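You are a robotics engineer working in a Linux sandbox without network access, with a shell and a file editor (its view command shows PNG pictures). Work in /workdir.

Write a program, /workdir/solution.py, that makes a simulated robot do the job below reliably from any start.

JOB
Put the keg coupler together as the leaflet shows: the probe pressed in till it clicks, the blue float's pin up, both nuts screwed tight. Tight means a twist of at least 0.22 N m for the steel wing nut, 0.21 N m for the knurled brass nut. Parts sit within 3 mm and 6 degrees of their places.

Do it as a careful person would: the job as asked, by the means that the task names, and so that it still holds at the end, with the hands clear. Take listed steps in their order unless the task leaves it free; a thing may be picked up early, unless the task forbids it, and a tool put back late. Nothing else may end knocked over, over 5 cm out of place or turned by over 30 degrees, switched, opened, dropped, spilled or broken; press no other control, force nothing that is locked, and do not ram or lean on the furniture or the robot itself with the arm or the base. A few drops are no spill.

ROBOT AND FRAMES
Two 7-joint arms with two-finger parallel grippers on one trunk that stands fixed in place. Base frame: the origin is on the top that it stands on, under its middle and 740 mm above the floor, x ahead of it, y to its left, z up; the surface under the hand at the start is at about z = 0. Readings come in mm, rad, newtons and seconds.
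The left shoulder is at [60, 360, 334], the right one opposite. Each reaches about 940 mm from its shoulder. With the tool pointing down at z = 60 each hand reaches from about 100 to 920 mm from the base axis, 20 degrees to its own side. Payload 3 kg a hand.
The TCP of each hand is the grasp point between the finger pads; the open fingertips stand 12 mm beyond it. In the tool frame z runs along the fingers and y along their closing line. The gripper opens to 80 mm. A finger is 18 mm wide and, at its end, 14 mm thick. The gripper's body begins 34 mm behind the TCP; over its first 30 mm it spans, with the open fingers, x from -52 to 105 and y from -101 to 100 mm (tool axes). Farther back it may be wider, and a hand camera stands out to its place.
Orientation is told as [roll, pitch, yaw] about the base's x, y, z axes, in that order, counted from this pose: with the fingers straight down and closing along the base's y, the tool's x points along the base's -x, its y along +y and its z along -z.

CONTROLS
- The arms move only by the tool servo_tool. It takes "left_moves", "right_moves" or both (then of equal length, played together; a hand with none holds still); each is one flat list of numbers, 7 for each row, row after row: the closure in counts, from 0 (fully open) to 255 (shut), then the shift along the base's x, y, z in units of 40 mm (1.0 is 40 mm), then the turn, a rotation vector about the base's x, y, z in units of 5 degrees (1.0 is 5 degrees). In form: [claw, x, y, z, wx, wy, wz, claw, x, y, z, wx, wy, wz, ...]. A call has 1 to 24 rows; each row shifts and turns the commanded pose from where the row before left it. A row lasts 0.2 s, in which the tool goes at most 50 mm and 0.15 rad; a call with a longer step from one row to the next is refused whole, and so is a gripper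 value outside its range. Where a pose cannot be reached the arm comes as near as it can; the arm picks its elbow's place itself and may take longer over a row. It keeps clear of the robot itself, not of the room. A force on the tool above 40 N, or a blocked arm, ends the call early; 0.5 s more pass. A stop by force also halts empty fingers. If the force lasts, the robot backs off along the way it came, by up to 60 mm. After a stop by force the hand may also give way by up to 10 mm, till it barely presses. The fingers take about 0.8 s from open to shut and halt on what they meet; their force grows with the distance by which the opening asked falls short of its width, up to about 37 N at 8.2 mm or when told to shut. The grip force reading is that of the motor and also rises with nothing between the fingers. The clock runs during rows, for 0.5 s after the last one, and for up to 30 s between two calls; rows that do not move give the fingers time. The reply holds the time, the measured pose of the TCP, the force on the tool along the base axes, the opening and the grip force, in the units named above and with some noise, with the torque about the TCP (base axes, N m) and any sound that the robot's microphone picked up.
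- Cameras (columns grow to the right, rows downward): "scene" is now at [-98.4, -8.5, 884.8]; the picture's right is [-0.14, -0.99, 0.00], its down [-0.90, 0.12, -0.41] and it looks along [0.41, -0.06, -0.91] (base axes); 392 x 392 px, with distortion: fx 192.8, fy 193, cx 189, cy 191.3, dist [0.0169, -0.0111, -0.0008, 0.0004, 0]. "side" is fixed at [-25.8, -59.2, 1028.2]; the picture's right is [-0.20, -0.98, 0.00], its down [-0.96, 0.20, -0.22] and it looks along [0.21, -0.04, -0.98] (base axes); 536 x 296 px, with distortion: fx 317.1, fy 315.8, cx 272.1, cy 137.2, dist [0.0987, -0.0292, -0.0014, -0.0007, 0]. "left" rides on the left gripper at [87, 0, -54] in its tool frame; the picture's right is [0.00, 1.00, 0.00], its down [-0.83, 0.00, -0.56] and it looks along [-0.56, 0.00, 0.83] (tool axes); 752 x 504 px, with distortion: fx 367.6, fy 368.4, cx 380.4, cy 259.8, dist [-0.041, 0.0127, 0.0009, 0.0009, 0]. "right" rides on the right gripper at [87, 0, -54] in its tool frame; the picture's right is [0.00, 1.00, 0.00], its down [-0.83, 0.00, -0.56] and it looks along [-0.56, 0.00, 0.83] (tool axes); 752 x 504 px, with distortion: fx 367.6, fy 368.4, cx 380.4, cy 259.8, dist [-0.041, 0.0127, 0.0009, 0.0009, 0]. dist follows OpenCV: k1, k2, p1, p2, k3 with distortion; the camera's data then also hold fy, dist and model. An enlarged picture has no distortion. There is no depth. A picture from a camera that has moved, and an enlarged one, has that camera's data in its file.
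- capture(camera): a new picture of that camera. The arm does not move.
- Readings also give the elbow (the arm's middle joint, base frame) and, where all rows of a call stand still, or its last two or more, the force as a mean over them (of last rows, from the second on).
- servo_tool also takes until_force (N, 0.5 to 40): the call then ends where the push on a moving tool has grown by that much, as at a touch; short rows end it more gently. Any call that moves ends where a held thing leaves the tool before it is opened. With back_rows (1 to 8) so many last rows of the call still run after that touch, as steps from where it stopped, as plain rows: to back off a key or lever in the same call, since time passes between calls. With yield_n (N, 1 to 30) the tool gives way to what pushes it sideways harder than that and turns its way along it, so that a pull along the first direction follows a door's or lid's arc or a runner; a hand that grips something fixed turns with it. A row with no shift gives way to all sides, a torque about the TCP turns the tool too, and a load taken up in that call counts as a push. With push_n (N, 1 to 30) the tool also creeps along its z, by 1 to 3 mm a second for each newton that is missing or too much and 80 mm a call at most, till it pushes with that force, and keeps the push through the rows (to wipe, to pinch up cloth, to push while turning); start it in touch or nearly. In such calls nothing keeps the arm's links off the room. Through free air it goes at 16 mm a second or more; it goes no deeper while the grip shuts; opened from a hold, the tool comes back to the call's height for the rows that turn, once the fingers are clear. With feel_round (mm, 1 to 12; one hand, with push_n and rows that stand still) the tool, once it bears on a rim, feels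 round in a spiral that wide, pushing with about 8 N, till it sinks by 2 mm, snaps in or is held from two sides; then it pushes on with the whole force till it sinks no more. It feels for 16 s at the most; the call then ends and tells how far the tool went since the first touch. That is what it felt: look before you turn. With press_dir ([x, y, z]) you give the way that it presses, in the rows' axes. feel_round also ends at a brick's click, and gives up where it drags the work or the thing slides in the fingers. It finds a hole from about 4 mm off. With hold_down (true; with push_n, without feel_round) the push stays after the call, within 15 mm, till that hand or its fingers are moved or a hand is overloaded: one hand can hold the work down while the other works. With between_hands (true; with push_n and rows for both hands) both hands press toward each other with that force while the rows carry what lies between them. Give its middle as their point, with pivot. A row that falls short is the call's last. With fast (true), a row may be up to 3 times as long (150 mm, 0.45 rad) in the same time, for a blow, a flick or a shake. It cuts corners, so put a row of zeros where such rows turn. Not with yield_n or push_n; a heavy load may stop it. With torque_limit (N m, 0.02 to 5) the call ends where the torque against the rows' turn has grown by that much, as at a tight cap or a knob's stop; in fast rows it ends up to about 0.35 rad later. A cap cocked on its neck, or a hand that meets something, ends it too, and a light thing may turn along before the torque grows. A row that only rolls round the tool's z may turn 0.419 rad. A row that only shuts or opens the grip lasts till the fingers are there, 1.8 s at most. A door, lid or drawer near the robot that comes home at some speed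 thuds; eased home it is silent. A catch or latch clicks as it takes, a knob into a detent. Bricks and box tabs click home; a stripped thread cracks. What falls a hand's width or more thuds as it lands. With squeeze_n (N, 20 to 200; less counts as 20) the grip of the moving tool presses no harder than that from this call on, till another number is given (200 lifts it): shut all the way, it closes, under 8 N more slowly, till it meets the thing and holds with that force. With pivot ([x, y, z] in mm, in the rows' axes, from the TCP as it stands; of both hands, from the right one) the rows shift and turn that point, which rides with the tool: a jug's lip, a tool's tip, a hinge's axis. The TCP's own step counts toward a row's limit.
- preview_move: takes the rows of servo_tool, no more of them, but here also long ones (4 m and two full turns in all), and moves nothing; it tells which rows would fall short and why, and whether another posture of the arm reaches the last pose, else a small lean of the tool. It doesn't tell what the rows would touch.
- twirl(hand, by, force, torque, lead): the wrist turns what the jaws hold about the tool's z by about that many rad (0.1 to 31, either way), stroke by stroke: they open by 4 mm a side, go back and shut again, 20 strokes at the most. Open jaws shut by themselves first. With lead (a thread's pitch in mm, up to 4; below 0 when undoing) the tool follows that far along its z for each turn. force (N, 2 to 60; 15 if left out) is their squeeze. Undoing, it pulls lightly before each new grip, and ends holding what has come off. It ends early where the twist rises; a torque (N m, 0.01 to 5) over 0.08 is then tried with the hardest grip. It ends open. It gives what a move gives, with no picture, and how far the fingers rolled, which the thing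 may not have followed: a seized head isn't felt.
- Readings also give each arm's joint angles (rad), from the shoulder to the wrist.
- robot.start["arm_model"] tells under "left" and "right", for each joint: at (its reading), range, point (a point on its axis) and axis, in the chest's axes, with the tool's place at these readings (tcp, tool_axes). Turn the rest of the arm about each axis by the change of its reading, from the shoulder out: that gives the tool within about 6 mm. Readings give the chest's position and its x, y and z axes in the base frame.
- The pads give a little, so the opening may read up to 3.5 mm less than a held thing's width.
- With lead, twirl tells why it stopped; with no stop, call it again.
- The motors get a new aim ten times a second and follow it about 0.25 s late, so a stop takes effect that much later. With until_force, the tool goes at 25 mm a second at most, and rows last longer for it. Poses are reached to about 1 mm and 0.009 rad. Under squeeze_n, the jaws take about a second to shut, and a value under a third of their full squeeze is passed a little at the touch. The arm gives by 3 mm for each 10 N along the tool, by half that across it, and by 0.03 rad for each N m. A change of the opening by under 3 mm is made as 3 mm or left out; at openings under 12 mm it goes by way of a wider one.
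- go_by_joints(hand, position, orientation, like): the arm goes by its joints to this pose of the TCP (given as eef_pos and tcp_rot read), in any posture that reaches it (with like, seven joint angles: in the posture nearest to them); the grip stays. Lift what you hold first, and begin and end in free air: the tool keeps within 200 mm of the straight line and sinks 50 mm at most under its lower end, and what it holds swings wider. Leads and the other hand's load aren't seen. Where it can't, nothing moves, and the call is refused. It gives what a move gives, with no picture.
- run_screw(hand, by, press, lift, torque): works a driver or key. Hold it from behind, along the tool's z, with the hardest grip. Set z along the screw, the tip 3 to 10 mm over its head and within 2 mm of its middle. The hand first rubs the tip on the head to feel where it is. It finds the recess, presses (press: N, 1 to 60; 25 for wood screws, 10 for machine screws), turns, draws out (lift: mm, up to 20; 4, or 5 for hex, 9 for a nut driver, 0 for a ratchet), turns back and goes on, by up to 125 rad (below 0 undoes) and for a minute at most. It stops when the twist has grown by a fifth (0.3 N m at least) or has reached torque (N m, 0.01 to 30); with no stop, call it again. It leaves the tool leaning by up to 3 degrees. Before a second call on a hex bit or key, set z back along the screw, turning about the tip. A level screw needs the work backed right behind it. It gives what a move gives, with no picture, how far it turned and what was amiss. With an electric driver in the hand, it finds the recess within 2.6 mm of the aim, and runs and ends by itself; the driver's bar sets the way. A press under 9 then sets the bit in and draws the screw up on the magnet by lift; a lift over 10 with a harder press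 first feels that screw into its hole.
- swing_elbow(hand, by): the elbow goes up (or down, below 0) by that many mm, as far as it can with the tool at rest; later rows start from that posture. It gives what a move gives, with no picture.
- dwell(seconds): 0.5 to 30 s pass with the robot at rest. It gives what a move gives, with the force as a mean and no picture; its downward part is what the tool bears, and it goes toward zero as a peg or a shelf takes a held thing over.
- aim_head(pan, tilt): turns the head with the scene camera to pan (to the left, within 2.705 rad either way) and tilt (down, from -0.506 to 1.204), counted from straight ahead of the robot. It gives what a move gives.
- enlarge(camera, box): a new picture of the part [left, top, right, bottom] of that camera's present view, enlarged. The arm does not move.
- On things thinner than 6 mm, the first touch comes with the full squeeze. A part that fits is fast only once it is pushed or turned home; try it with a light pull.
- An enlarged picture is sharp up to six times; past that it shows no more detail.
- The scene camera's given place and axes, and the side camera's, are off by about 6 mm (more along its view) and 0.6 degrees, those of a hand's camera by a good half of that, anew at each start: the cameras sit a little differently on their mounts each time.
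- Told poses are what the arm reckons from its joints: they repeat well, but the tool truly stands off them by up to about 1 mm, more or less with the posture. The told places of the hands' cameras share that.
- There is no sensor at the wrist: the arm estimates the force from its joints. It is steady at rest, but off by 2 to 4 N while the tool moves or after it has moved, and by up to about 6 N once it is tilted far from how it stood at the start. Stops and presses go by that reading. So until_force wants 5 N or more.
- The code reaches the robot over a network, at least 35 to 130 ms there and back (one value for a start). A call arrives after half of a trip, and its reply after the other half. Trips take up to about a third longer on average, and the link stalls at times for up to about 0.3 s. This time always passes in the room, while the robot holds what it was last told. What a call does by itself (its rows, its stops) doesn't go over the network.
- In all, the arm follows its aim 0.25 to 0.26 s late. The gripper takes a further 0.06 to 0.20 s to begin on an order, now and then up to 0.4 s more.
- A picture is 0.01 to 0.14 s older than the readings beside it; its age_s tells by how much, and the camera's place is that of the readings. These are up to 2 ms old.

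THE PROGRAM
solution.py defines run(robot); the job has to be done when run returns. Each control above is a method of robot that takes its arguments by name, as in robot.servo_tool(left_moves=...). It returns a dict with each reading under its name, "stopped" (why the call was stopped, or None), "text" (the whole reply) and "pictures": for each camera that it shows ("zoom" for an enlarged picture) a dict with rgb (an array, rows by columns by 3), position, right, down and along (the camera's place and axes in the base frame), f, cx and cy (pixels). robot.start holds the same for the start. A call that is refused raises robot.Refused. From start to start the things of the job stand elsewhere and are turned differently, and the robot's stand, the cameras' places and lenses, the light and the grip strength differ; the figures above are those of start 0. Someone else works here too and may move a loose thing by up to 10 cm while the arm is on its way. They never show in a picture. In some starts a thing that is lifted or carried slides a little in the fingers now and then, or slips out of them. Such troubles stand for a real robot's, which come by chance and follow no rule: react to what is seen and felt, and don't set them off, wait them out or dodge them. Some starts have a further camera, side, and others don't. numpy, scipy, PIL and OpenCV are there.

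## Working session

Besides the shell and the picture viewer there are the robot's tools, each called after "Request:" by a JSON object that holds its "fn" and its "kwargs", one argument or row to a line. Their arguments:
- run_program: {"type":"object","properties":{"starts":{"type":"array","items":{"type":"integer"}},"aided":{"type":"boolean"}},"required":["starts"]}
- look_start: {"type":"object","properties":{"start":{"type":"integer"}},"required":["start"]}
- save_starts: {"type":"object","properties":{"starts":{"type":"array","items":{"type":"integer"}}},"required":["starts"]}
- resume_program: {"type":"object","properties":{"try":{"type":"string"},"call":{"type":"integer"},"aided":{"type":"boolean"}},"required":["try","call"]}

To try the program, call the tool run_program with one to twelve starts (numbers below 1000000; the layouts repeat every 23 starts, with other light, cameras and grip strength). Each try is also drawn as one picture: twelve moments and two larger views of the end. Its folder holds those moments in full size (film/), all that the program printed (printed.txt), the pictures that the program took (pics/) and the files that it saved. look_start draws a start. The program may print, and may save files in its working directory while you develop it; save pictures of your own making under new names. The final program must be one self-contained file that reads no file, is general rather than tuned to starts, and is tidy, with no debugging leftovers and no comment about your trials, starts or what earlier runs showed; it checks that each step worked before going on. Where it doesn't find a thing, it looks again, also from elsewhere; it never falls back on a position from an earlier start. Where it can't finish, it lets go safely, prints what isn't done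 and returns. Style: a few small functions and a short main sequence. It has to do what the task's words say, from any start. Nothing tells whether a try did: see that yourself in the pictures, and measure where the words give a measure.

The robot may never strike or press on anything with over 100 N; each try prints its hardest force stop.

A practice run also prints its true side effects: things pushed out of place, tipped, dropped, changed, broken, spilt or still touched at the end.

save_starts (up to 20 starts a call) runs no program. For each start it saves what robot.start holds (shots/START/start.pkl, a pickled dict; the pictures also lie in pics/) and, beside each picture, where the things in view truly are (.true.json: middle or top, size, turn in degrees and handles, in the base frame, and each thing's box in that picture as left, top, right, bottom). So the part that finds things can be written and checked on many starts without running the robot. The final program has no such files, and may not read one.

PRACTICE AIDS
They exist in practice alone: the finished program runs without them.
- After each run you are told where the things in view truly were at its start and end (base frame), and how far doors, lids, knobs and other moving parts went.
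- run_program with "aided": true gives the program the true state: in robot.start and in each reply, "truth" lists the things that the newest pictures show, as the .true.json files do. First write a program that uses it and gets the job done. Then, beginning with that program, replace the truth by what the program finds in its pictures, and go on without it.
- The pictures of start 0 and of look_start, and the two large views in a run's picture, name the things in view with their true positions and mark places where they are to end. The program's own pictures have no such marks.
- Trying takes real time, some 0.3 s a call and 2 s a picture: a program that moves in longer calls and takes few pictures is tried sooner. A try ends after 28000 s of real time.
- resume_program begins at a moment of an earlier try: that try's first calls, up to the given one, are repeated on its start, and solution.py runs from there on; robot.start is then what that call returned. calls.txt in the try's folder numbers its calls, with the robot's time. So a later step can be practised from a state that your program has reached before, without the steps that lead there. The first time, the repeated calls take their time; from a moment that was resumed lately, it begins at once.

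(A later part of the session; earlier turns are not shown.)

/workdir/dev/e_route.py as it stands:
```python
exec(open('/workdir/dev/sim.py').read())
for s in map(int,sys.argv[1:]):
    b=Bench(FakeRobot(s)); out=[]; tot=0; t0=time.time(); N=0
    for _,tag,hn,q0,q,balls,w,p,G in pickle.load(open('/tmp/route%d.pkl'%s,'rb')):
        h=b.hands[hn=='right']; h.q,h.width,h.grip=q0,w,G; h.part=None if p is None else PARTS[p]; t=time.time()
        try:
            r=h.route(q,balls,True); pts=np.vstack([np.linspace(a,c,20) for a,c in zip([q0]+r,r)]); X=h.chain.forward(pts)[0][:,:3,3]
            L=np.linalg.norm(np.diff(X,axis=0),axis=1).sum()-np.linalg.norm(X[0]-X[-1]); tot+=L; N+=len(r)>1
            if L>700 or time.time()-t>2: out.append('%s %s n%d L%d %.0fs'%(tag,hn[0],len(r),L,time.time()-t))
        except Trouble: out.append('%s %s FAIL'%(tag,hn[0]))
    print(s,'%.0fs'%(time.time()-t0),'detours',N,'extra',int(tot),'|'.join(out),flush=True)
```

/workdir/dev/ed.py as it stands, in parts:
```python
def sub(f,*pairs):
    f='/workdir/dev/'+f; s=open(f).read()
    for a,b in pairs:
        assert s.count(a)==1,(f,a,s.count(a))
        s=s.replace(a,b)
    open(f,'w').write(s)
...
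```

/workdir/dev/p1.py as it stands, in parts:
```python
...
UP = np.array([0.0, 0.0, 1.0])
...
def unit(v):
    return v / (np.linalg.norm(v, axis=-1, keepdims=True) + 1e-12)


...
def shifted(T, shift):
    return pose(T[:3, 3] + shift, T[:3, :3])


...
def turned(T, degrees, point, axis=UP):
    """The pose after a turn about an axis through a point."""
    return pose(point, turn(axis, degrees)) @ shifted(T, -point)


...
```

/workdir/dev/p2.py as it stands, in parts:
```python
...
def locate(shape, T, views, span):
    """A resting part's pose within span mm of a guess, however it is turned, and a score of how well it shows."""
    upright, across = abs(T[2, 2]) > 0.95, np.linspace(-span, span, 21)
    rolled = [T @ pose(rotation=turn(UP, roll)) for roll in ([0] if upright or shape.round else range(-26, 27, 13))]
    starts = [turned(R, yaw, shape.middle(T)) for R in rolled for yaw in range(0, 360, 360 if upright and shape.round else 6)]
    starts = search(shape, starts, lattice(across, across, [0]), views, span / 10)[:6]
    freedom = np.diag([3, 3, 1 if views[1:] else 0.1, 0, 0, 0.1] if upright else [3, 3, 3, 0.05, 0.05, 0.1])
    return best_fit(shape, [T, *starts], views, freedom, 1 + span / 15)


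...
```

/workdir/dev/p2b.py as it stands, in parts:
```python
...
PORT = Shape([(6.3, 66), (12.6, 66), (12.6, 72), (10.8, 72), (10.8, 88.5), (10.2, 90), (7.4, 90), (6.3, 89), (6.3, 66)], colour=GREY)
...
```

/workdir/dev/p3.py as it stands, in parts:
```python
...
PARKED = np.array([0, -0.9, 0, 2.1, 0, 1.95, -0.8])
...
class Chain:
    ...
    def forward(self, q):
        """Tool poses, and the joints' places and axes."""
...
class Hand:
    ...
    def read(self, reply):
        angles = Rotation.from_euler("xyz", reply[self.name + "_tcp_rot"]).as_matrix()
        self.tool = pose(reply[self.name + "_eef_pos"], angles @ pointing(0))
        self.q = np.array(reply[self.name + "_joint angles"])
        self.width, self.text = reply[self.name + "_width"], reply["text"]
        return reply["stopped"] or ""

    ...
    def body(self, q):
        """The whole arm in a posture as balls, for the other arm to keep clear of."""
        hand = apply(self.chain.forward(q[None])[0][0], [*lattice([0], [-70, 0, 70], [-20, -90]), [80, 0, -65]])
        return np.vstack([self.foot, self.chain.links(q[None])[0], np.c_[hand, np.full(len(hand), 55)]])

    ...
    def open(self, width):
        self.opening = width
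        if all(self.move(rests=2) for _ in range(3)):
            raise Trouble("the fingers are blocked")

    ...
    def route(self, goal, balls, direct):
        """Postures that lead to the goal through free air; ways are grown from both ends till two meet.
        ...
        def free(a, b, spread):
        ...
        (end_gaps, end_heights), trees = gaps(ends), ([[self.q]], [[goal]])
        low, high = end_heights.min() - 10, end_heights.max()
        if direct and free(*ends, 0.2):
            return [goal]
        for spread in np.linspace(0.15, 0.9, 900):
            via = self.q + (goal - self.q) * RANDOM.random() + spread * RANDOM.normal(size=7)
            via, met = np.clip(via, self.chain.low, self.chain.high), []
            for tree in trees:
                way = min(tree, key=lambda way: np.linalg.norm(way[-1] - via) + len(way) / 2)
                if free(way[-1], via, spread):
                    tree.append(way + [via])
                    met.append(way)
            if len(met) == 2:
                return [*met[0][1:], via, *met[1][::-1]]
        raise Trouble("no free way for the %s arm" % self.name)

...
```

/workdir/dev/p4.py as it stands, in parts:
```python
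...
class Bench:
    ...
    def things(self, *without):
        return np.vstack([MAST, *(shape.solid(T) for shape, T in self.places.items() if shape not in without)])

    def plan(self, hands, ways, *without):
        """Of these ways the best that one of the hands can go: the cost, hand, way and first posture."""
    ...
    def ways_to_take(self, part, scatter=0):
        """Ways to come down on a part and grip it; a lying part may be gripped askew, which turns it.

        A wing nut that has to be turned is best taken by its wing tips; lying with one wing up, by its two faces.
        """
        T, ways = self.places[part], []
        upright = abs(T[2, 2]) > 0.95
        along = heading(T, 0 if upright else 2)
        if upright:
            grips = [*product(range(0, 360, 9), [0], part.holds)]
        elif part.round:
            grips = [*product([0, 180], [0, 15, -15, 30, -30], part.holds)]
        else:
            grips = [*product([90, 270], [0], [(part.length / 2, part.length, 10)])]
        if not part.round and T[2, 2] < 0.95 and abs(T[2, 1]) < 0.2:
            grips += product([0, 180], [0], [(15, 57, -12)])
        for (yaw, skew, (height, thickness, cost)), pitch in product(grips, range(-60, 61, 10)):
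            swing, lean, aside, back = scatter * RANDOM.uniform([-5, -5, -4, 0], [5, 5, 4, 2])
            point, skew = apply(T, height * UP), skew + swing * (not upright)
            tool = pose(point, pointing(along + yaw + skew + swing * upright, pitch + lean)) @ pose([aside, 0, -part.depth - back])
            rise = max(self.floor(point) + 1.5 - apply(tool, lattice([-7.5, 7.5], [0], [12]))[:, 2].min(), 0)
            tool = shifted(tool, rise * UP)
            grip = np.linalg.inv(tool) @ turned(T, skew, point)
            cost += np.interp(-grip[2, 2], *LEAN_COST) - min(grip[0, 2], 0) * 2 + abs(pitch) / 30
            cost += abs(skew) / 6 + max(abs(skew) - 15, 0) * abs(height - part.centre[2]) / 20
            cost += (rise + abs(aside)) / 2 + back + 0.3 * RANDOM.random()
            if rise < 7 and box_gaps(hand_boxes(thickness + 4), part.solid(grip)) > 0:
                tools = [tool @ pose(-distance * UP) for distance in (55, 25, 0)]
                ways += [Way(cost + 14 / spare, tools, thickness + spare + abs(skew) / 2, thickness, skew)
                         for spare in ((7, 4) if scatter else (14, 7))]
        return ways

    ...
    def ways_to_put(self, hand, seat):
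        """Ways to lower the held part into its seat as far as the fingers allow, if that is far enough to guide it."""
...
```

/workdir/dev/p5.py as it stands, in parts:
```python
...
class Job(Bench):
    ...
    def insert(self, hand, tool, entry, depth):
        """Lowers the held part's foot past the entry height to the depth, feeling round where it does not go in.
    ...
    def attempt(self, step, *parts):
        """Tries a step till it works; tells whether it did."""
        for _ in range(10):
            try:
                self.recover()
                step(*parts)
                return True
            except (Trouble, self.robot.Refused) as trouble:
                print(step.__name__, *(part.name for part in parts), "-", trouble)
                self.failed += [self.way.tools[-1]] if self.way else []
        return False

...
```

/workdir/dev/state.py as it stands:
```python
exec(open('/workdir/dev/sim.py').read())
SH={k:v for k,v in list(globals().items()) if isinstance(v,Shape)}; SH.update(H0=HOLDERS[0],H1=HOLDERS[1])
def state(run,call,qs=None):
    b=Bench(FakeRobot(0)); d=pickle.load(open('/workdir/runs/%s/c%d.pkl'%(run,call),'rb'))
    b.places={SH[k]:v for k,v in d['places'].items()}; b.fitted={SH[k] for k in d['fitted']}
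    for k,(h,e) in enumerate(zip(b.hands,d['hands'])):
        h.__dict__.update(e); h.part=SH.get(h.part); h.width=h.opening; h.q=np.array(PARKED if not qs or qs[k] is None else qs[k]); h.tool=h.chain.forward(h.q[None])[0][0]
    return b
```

View /tmp/m.png

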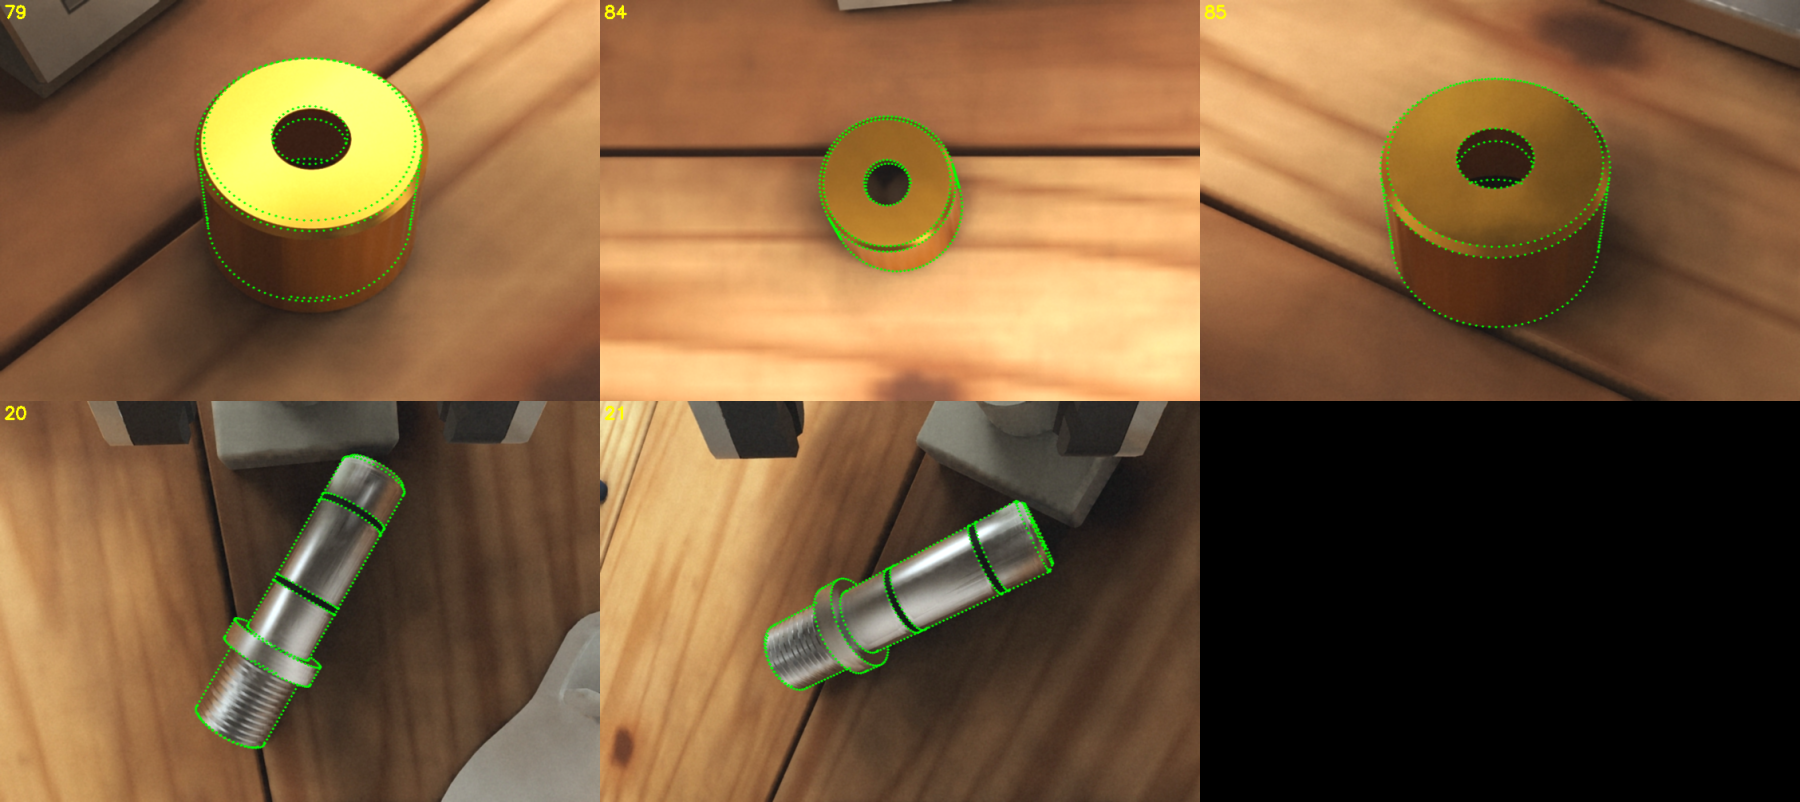

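```bash
cd /workdir/dev; cat > /tmp/e.py <<'E'
import sys; sys.path.insert(0,'/workdir/dev')
from ed import *
sub('p2.py',('1 if views[1:] else 0.1, 0, 0, 0.1]','1 if views[1:] else 0.01, 0, 0, 0.1]'))
sub('p3.py',('''                    met.append(way)
''','''                    met.append(way)
                elif spread > 0.25 and free(way[-1], step := way[-1] + 0.4 * unit(via - way[-1]), spread):
                    tree.append(way + [step])
'''),('+ len(way) / 2)','+ len(way) / 5)'))
sub('p4.py',('[0, 15, -15, 30, -30], part.holds)]','[0, 15, -15] + [30, -30] * (not part.soft), part.holds)]'),
('''            grip = np.linalg.inv(tool) @ turned(T, skew, point)
''','''            twist = 0 if part.soft else skew
            grip = np.linalg.inv(tool) @ turned(T, twist, point)
'''),('abs(skew) / 2, thickness, skew)','abs(skew) / 2, thickness, twist)'),
('a lying part may be gripped askew, which turns it.','a lying part may be gripped askew, which turns it unless it is soft.'))
sub('p5.py',('for _ in range(10):','for _ in range(15):'))
E
python3 /tmp/e.py; python3 --version; ./par e_route.py; cat > /tmp/s.py <<'E'
exec(open('/workdir/dev/state.py').read())
b=state('036_start126',626,[None,[0.4,-0.22,1.92,2.93,2.26,0.03,-1.39]]); h=b.hands[1]
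balls=np.vstack([b.things(),b.hands[0].body(PARKED)])
for k in range(6):
    t=time.time()
    try: r=h.route(b.plan([h],b.ways_to_put(h,shifted(b.places[PORT],75*UP)))[3],balls,True); print(len(r),time.time()-t,h.chain.forward(np.array(r))[0][:,:3,3].round().tolist())
    except Trouble: print('fail',time.time()-t)
E
OMP_NUM_THREADS=1 python3 /tmp/s.py
```

```text
Python 3.13.15
0 11s detours 24 extra 6317 
1 8s detours 22 extra 4811 take valve l n3 L235 3s
2 11s detours 21 extra 3089 put valve r n4 L226 2s
3 9s detours 22 extra 5535 
4 6s detours 17 extra 4527 
5 9s detours 15 extra 3438 put probe l n11 L808 3s
6 16s detours 24 extra 7125 take probe l n5 L770 0s|put probe l n6 L528 2s|take valve l n5 L809 2s|put valve l n4 L440 4s|put nut l n3 L756 2s
7 6s detours 20 extra 4275 
8 7s detours 20 extra 4520 
9 4s detours 20 extra 4909 
10 9s detours 19 extra 4981 put probe l n7 L493 3s
11 10s detours 24 extra 6148 look float l n4 L540 2s
12 9s detours 20 extra 5242 
13 5s detours 15 extra 3846 look probe l n4 L700 1s
14 6s detours 21 extra 5933 put probe r n4 L727 1s
15 8s detours 21 extra 5377 
16 6s detours 23 extra 4855 
17 7s detours 22 extra 4730 
18 10s detours 22 extra 5015 
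19 8s detours 23 extra 5412 
20 27s detours 23 extra 5361 put probe l FAIL|look nut l n5 L825 3s
21 6s detours 21 extra 4733 
22 6s detours 19 extra 4434 
8 19.086482286453247 [[-49.0, -124.0, 72.0], [-217.0, -229.0, 157.0], [8.0, -79.0, 189.0], [231.0, -155.0, 128.0], [312.0, -168.0, 256.0], [369.0, -183.0, 160.0], [376.0, -136.0, 174.0], [333.0, -120.0, 152.0]]
fail 22.410014629364014
fail 21.071439743041992
5 14.422618389129639 [[79.0, 15.0, 353.0], [333.0, -216.0, 630.0], [495.0, -193.0, 453.0], [404.0, -133.0, 215.0], [333.0, -120.0, 152.0]]
fail 20.419957399368286
fail 19.657562971115112
```

```bash
cd /workdir/dev; ls; wc -l p*.py; cat mk par; cat p3.py
```

```text
ba.py
ba2.py
base.py
e_bal.py
e_brass.py
e_conf.py
e_find.py
e_fix.py
e_grip.py
e_plan.py
e_rank.py
e_route.py
e_route0.py
e_sits.py
ed.py
fing.py
lib0.py
logs.py
meas.py
meas2.py
meas3.py
mk
mkdata.py
mont.py
old
p1.py
p2.py
p2_old.py
p2b.py
p2b_old.py
p3.py
p3_old.py
p4.py
p5.py
par
refine.py
res
show.py
sim.py
state.py
t1.py
tw
x1.py
x_log.py
x_res.py
x_survey.py
x_t1.py
   93 p1.py
  248 p2.py
  195 p2_old.py
  110 p2b.py
   45 p2b_old.py
  255 p3.py
  177 p3_old.py
  277 p4.py
  289 p5.py
 1689 total
#!/bin/sh
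cd /workdir/dev; cat p1.py p2.py p2b.py p3.py p4.py p5.py "$@" > /workdir/solution.py; python3 -m pyflakes /workdir/solution.py 2>/dev/null; python3 -m py_compile /workdir/solution.py
#!/bin/bash
export OMP_NUM_THREADS=1; (python3 $1 0 2 4 6 8 10 12 14 16 18 20 22 > /tmp/a.txt 2>&1 &  python3 $1 1 3 5 7 9 11 13 15 17 19 21 > /tmp/b.txt 2>&1; wait); sort -n -s /tmp/a.txt /tmp/b.txt

# ---------------------------------------------------------------- arms

CAMERA_MOUNT = pose([87, 0, -54], np.array([[0, 1, 0], [-0.8267, 0, -0.5626], [-0.5626, 0, 0.8267]]).T)
HAND_BOXES = np.array([                       # low and high corners in the tool frame
    [[-21, -103, -135], [21, 103, -34]],      # body
    [[-52, -17, -85], [-21, 17, -45]],        # box on its back
    [[70, -16, -84], [108, 16, -47]],         # camera
    [[21, -6, -100], [70, 6, -72]],           # camera arm
    [[-45, -45, -290], [45, 45, -98]],        # wrist
    [[-25, -92, -175], [25, 92, -135]]], float)
FINGER_BOXES = np.array([[[-9, -1, -12], [9, 16, 9.5]], [[-6.5, -1, 9], [6.5, 16, 12]],
                         [[-11, 4, -34], [11, 27, -12]]], float)
MAST = np.vstack([column([0, 0, 70], [-170, 0, 850], 25, 25), column([-70, 0, 20], [0, 0, 20], 60, 35),
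                  *[column([-30, y, 75], [58, y, 75], 22) for y in (-12, 12)]])
SIDE_WALL, BACK_WALL = 520, 700
PITCH = 1.81                                  # of both threads
PARKED = np.array([0, -0.9, 0, 2.1, 0, 1.95, -0.8])


def hand_boxes(width):
    finger = FINGER_BOXES + [0, width / 2, 0]
    return np.concatenate([finger, np.sort(finger * [1, -1, 1], axis=1), HAND_BOXES])


def box_gaps(boxes, balls):
    """The least gap between boxes and balls."""
    outside = np.maximum(np.maximum(boxes[:, 0] - balls[:, None, :3], balls[:, None, :3] - boxes[:, 1]), 0)
    return (np.sqrt(np.einsum("ijk,ijk->ij", outside, outside)) - balls[:, 3:]).min(initial=60)


def hand_gaps(tools, width, balls, load=()):
    """For each tool pose, the least gap between the hand with its load and the balls, the table or the wall."""
    boxes, gaps = np.array([*hand_boxes(width), *load]), []
    middle, half = boxes.mean(1), np.ptp(boxes, axis=1) / 2
    for T in tools:
        local = np.c_[(balls[:, :3] - T[:3, 3]) @ T[:3, :3], balls[:, 3]]
        near = (np.abs(local[:, :3] - [28, 0, -115]) - local[:, 3:] < [140, 135, 225]).all(1)
        table = T[2, 3] + middle @ T[2, :3] - half @ np.abs(T[2, :3])
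        wall = SIDE_WALL - T[1, 3] - middle @ T[1, :3] - half @ np.abs(T[1, :3])
        gaps.append(min(box_gaps(boxes, local[near]), wall.min(), table[6:].min(), 6 * table[:6].min() + 8))
    return np.array(gaps)


class Chain:
    """Kinematics of one arm, for many postures at once."""

    def __init__(self, model, chest):
        self.rest, self.axes = np.array(model["at"]), unit(np.array(model["axis"]))
        self.points = np.array(model["point"]) + chest
        self.low, self.high = (np.array(model["range"]) + [0.1, -0.1]).T
        axes = Rotation.from_matrix(np.array(model["tool_axes"]).T).as_matrix()
        self.tool = pose(np.array(model["tcp"]) + chest, axes)

    def forward(self, q):
        """Tool poses, and the joints' places and axes."""
        T, points, axes = np.tile(np.eye(4), (len(q), 1, 1)), [], []
        for point, axis, angle in zip(self.points, self.axes, (q - self.rest).T):
            points.append(T[:, :3, :3] @ point + T[:, :3, 3])
            axes.append(T[:, :3, :3] @ axis)
            T[:, :3, :3] = T[:, :3, :3] @ Rotation.from_rotvec(np.outer(angle, axis)).as_matrix()
            T[:, :3, 3] = points[-1] - T[:, :3, :3] @ point
        return T @ self.tool, np.stack(points, 1), np.stack(axes, 1)

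    def inverse(self, tools, q, steps=30):
        """Postures near q for these tool poses, and whether they reach them."""
        for _ in range(steps):
            T, points, axes = self.forward(q)
            spin = Rotation.from_matrix(tools[:, :3, :3] @ T[:, :3, :3].transpose(0, 2, 1)).as_rotvec()
            error = np.c_[(tools - T)[:, :3, 3] / 300, spin]
            J = np.concatenate([np.cross(axes, T[:, None, :3, 3] - points) / 300, axes], 2)
            J *= np.where((q <= self.low) | (q >= self.high), 0.3, 1.0)[..., None]
            step = (J @ np.linalg.solve(J.transpose(0, 2, 1) @ J + 0.002 * np.eye(6), error[..., None]))[..., 0]
            q = np.clip(q + step / np.maximum(1, 2 * np.abs(step).max(1, keepdims=True)), self.low, self.high)
        return q, np.linalg.norm(error, axis=1) < 0.004

    def strain(self, q):
        """A cost for postures near the joints' limits, or with a straight wrist or twisted arm."""
        room = np.minimum(q - self.low, self.high - q)
        return (np.maximum(0.4 - room, 0).sum(1) + np.maximum(0.4 - np.abs(q[:, 5]), 0)) * 3 + (q[:, [2, 4]] ** 2).sum(1) * 0.3

    def links(self, q):
        """Balls that cover the arm from the shoulder to the wrist."""
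        _, points, axes = self.forward(q)
        shoulder, upper, elbow, wrist, hand = (points[:, j] for j in (1, 2, 3, 5, 6))
        balls = [(shoulder + axes[:, 1] * s, 85) for s in (-65, 65)] + [(shoulder + (upper - shoulder) * t, 72) for t in (0.6, 1)]
        balls += [(elbow + axes[:, 3] * s, 65) for s in (-50, 50)]
        balls += [(elbow + (wrist - elbow) * t, 70) for t in (0.25, 0.5)]
        balls += [(elbow + (wrist - elbow) * t + axes[:, 5] * s, 52) for t in (0.75, 1.0) for s in (-65, 0, 65)]
        balls += [(hand, 50)]
        return np.stack([np.c_[centre, np.full(len(q), radius)] for centre, radius in balls], 1)

    def link_gaps(self, q, balls):
        links = self.links(q)[:, 2:]
        gaps = [(cdist(arm[:, :3], balls[:, :3]) - arm[:, 3:] - balls[:, 3]).min() for arm in links]
        walls = np.minimum([BACK_WALL, SIDE_WALL] - links[..., :2], links[..., 2:3]) - links[..., 3:]
        return np.minimum(gaps, walls.min((1, 2)))


class Hand:
    """One arm with its gripper and camera."""

    def __init__(self, robot, name):
        self.robot, self.name, self.side = robot, name, 1 if name == "left" else -1
        self.chain = Chain(robot.start["arm_model"][name], np.array(robot.start["chest position"]))
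        self.foot = column([60, 360 * self.side, 0], [60, 360 * self.side, 330], 103, 55)
        self.lens, self.mount = robot.start["pictures"].get(name), CAMERA_MOUNT
        self.opening, self.part, self.grip, self.bias, self.refuge = 80, None, None, None, None
        self.read(robot.start)

    def read(self, reply):
        angles = Rotation.from_euler("xyz", reply[self.name + "_tcp_rot"]).as_matrix()
        self.tool = pose(reply[self.name + "_eef_pos"], angles @ pointing(0))
        self.q = np.array(reply[self.name + "_joint angles"])
        self.width, self.text = reply[self.name + "_width"], reply["text"]
        return reply["stopped"] or ""

    def holds(self):
        """Whether something may be between the fingers; their opening does not tell that of a soft part."""
        return self.width > self.opening + 3 or self.part is not None and self.part.soft

    def load(self):
        """The box round the held part, if there is one."""
        if self.part is None:
            return []
        balls = self.part.solid(self.grip)
        return [[(balls[:, :3] - balls[:, 3:]).min(0), (balls[:, :3] + balls[:, 3:]).max(0)]]

    def body(self, q):
        """The whole arm in a posture as balls, for the other arm to keep clear of."""
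        hand = apply(self.chain.forward(q[None])[0][0], [*lattice([0], [-70, 0, 70], [-20, -90]), [80, 0, -65]])
        return np.vstack([self.foot, self.chain.links(q[None])[0], np.c_[hand, np.full(len(hand), 55)]])

    def move(self, shift=0 * UP, spin=0 * UP, step=30, rests=0, **limits):
        """Shifts and turns (a vector in degrees) in rows of at most step mm, then rests; tells what stopped it."""
        claw, most = 255 * (1 - self.opening / 80), 20 if limits.get("fast") else 7
        count = int(min(24 - rests, np.ceil(max(np.linalg.norm(shift) / step, np.linalg.norm(spin) / most))))
        rows = [claw, *shift / 40 / max(count, 1), *spin / 5 / max(count, 1)] * count + [claw, 0, 0, 0, 0, 0, 0] * rests
        stopped = self.read(self.robot.servo_tool(**{self.name + "_moves": [float(v) for v in rows or [claw] + [0] * 6]}, **limits))
        expected = not count or "until_force" in limits or "torque_limit" in limits
        if stopped and ("left the tool" in stopped or not expected):
            raise Trouble(stopped)
        return stopped

    def servo(self, target, **options):
        """Moves straight from the measured pose to a target."""
        spin = Rotation.from_matrix(target[:3, :3] @ self.tool[:3, :3].T).as_rotvec(degrees=True)
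        return self.move(target[:3, 3] - self.tool[:3, 3], spin, **options)

    def screw(self, degrees, **options):
        """Turns clockwise about the vertical and sinks by as much as a nut does."""
        return self.move(-degrees / 360 * PITCH * UP, -degrees * UP, **options)

    def withdraw(self):
        """Leaves a narrow place the way the hand came in."""
        if self.refuge is not None and np.linalg.norm(self.refuge - self.tool[:3, 3]) > 4:
            self.servo(pose(self.refuge, self.tool[:3, :3]), step=10, rests=1)

    def open(self, width):
        self.opening = width
        if all(self.move(rests=2) for _ in range(3)):
            raise Trouble("the fingers are blocked")

    def picture(self, box=None):
        if box is None:
            return self.robot.capture(camera=self.name)["pictures"][self.name]
        return self.robot.enlarge(camera=self.name, box=[int(v) for v in box])["pictures"]["zoom"]

    def look(self, point=None, radius=0):
        """A view from the hand: the whole picture, or an enlarged one of a ball round a point."""
        camera, box, lens = self.tool @ self.mount, None, self.lens
        if point is not None:
            x, y, z = apply(np.linalg.inv(camera), point)
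            half = np.clip(1.1 * lens["f"] * radius / z, 42, 250) * np.array([1.5, 1])
            centre = np.clip([lens["cx"] + lens["f"] * x / z, lens["cy"] + lens["f"] * y / z], half, [752, 504] - half)
            box = [*centre - half, *centre + half]
        return View(self.picture(box), camera, [apply(self.tool, cover) for cover in finger_covers(self.width)])

    def calibrate(self):
        """Finds how the camera really sits on the hand, from the edges of the open fingers."""
        views = [View(self.picture(box), CAMERA_MOUNT) for box in ([20, 336, 271, 504], [490, 336, 741, 504])]
        finger = FINGER_EDGES + [0, self.width / 2, 0]
        fingers, across = Shape(lines=[*finger, *finger * [1, -1, 1]], step=0.7), np.arange(-8, 8.1, 0.5)
        starts = [pose(CAMERA_MOUNT[:3, 2] * along) for along in np.arange(-9, 9.1, 1.5)]
        starts = search(fingers, starts, lattice(across, across, [0]) @ CAMERA_MOUNT[:3, :3].T, views, 0.5)
        T, score = best_fit(fingers, starts[:3], views, np.diag([3, 3, 3, 0.005, 0.005, 0.005]))
        if score > 0.6:
            self.mount = np.linalg.inv(T) @ CAMERA_MOUNT

    def postures(self, tools, balls):
        """For each tool pose the best posture and its cost, which is infinite where there is none."""
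        shoulders = (0.5, 0.2, 0), (0, 0.2, 0.7), (1.1, 0.2, -0.6), (0, -0.5, 0.8), (0.9, -0.6, 0), (0.3, -0.9, 1.2)
        seeds = [[*shoulder, 2.3, 0, 1.0, roll] for shoulder in shoulders for roll in (-2.2, 0.6)]
        q, reached = self.chain.inverse(np.repeat(tools, len(seeds), 0), np.tile(seeds, (len(tools), 1)))
        gaps = np.full(len(q), -1.0)
        if reached.any():
            gaps[reached] = self.chain.link_gaps(q[reached], balls)
        cost = self.chain.strain(q) + np.maximum(60 - gaps, 0) / 12 + np.linalg.norm(q - self.q, axis=1) / 4
        cost = np.where(gaps > 5, cost, np.inf).reshape(len(tools), -1)
        return q.reshape(len(tools), -1, 7)[np.arange(len(tools)), cost.argmin(1)], cost.min(1)

    def route(self, goal, balls, direct):
        """Postures that lead to the goal through free air; ways are grown from both ends till two meet.

        The longer the search takes, the wider it spreads and the less room it asks for.
        """
        def gaps(q):
            tools = self.chain.forward(q)[0]
            return np.minimum(hand_gaps(tools, self.width, around, load), self.chain.link_gaps(q, balls)), tools[:, 2, 3]

        def free(a, b, spread):
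            for count in (4, 2 + int(np.abs(b - a).max() * 20)):
                q = np.linspace(a, b, count)
                room, heights = gaps(q)
                needed = (end_gaps - 1 + 40 * np.abs(q[:, None] - ends).max(2)).min(1, initial=35 - 25 * spread)
                if (room < needed).any() or heights.min() < low or heights.max() > high + 700 * spread:
                    return False
            return True

        around, ends, load = np.vstack([balls, self.foot]), np.array([self.q, goal]), self.load()
        (end_gaps, end_heights), trees = gaps(ends), ([[self.q]], [[goal]])
        low, high = end_heights.min() - 10, end_heights.max()
        if direct and free(*ends, 0.2):
            return [goal]
        for spread in np.linspace(0.15, 0.9, 900):
            via = self.q + (goal - self.q) * RANDOM.random() + spread * RANDOM.normal(size=7)
            via, met = np.clip(via, self.chain.low, self.chain.high), []
            for tree in trees:
                way = min(tree, key=lambda way: np.linalg.norm(way[-1] - via) + len(way) / 5)
                if free(way[-1], via, spread):
                    tree.append(way + [via])
                    met.append(way)
                elif spread > 0.25 and free(way[-1], step := way[-1] + 0.4 * unit(via - way[-1]), spread):
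                    tree.append(way + [step])
            if len(met) == 2:
                return [*met[0][1:], via, *met[1][::-1]]
        raise Trouble("no free way for the %s arm" % self.name)

    def travel(self, target, goal, balls):
        """Goes by the joints to a tool pose in the given posture, by another route where the robot refuses one."""
        for refusals in range(5):
            stops, self.refuge = [self.q], None
            for q in self.route(goal, balls, direct=not refusals):
                stops += list(np.linspace(stops[-1], q, 2 + int(np.abs(q - stops[-1])[:6].max() / 0.9))[1:])
            try:
                for q, T in zip(stops[1:], [*self.chain.forward(np.array(stops))[0][1:-1], target]):
                    angles = Rotation.from_matrix(T[:3, :3] @ pointing(0).T).as_euler("xyz")
                    if self.read(self.robot.go_by_joints(hand=self.name, position=T[:3, 3].tolist(),
                                                         orientation=angles.tolist(), like=q.tolist())):
                        raise Trouble("the %s arm was stopped on its way" % self.name)
            except self.robot.Refused:
                continue
            self.refuge = target[:3, 3]
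            return
        raise Trouble("the robot finds no way for the %s arm" % self.name)
```

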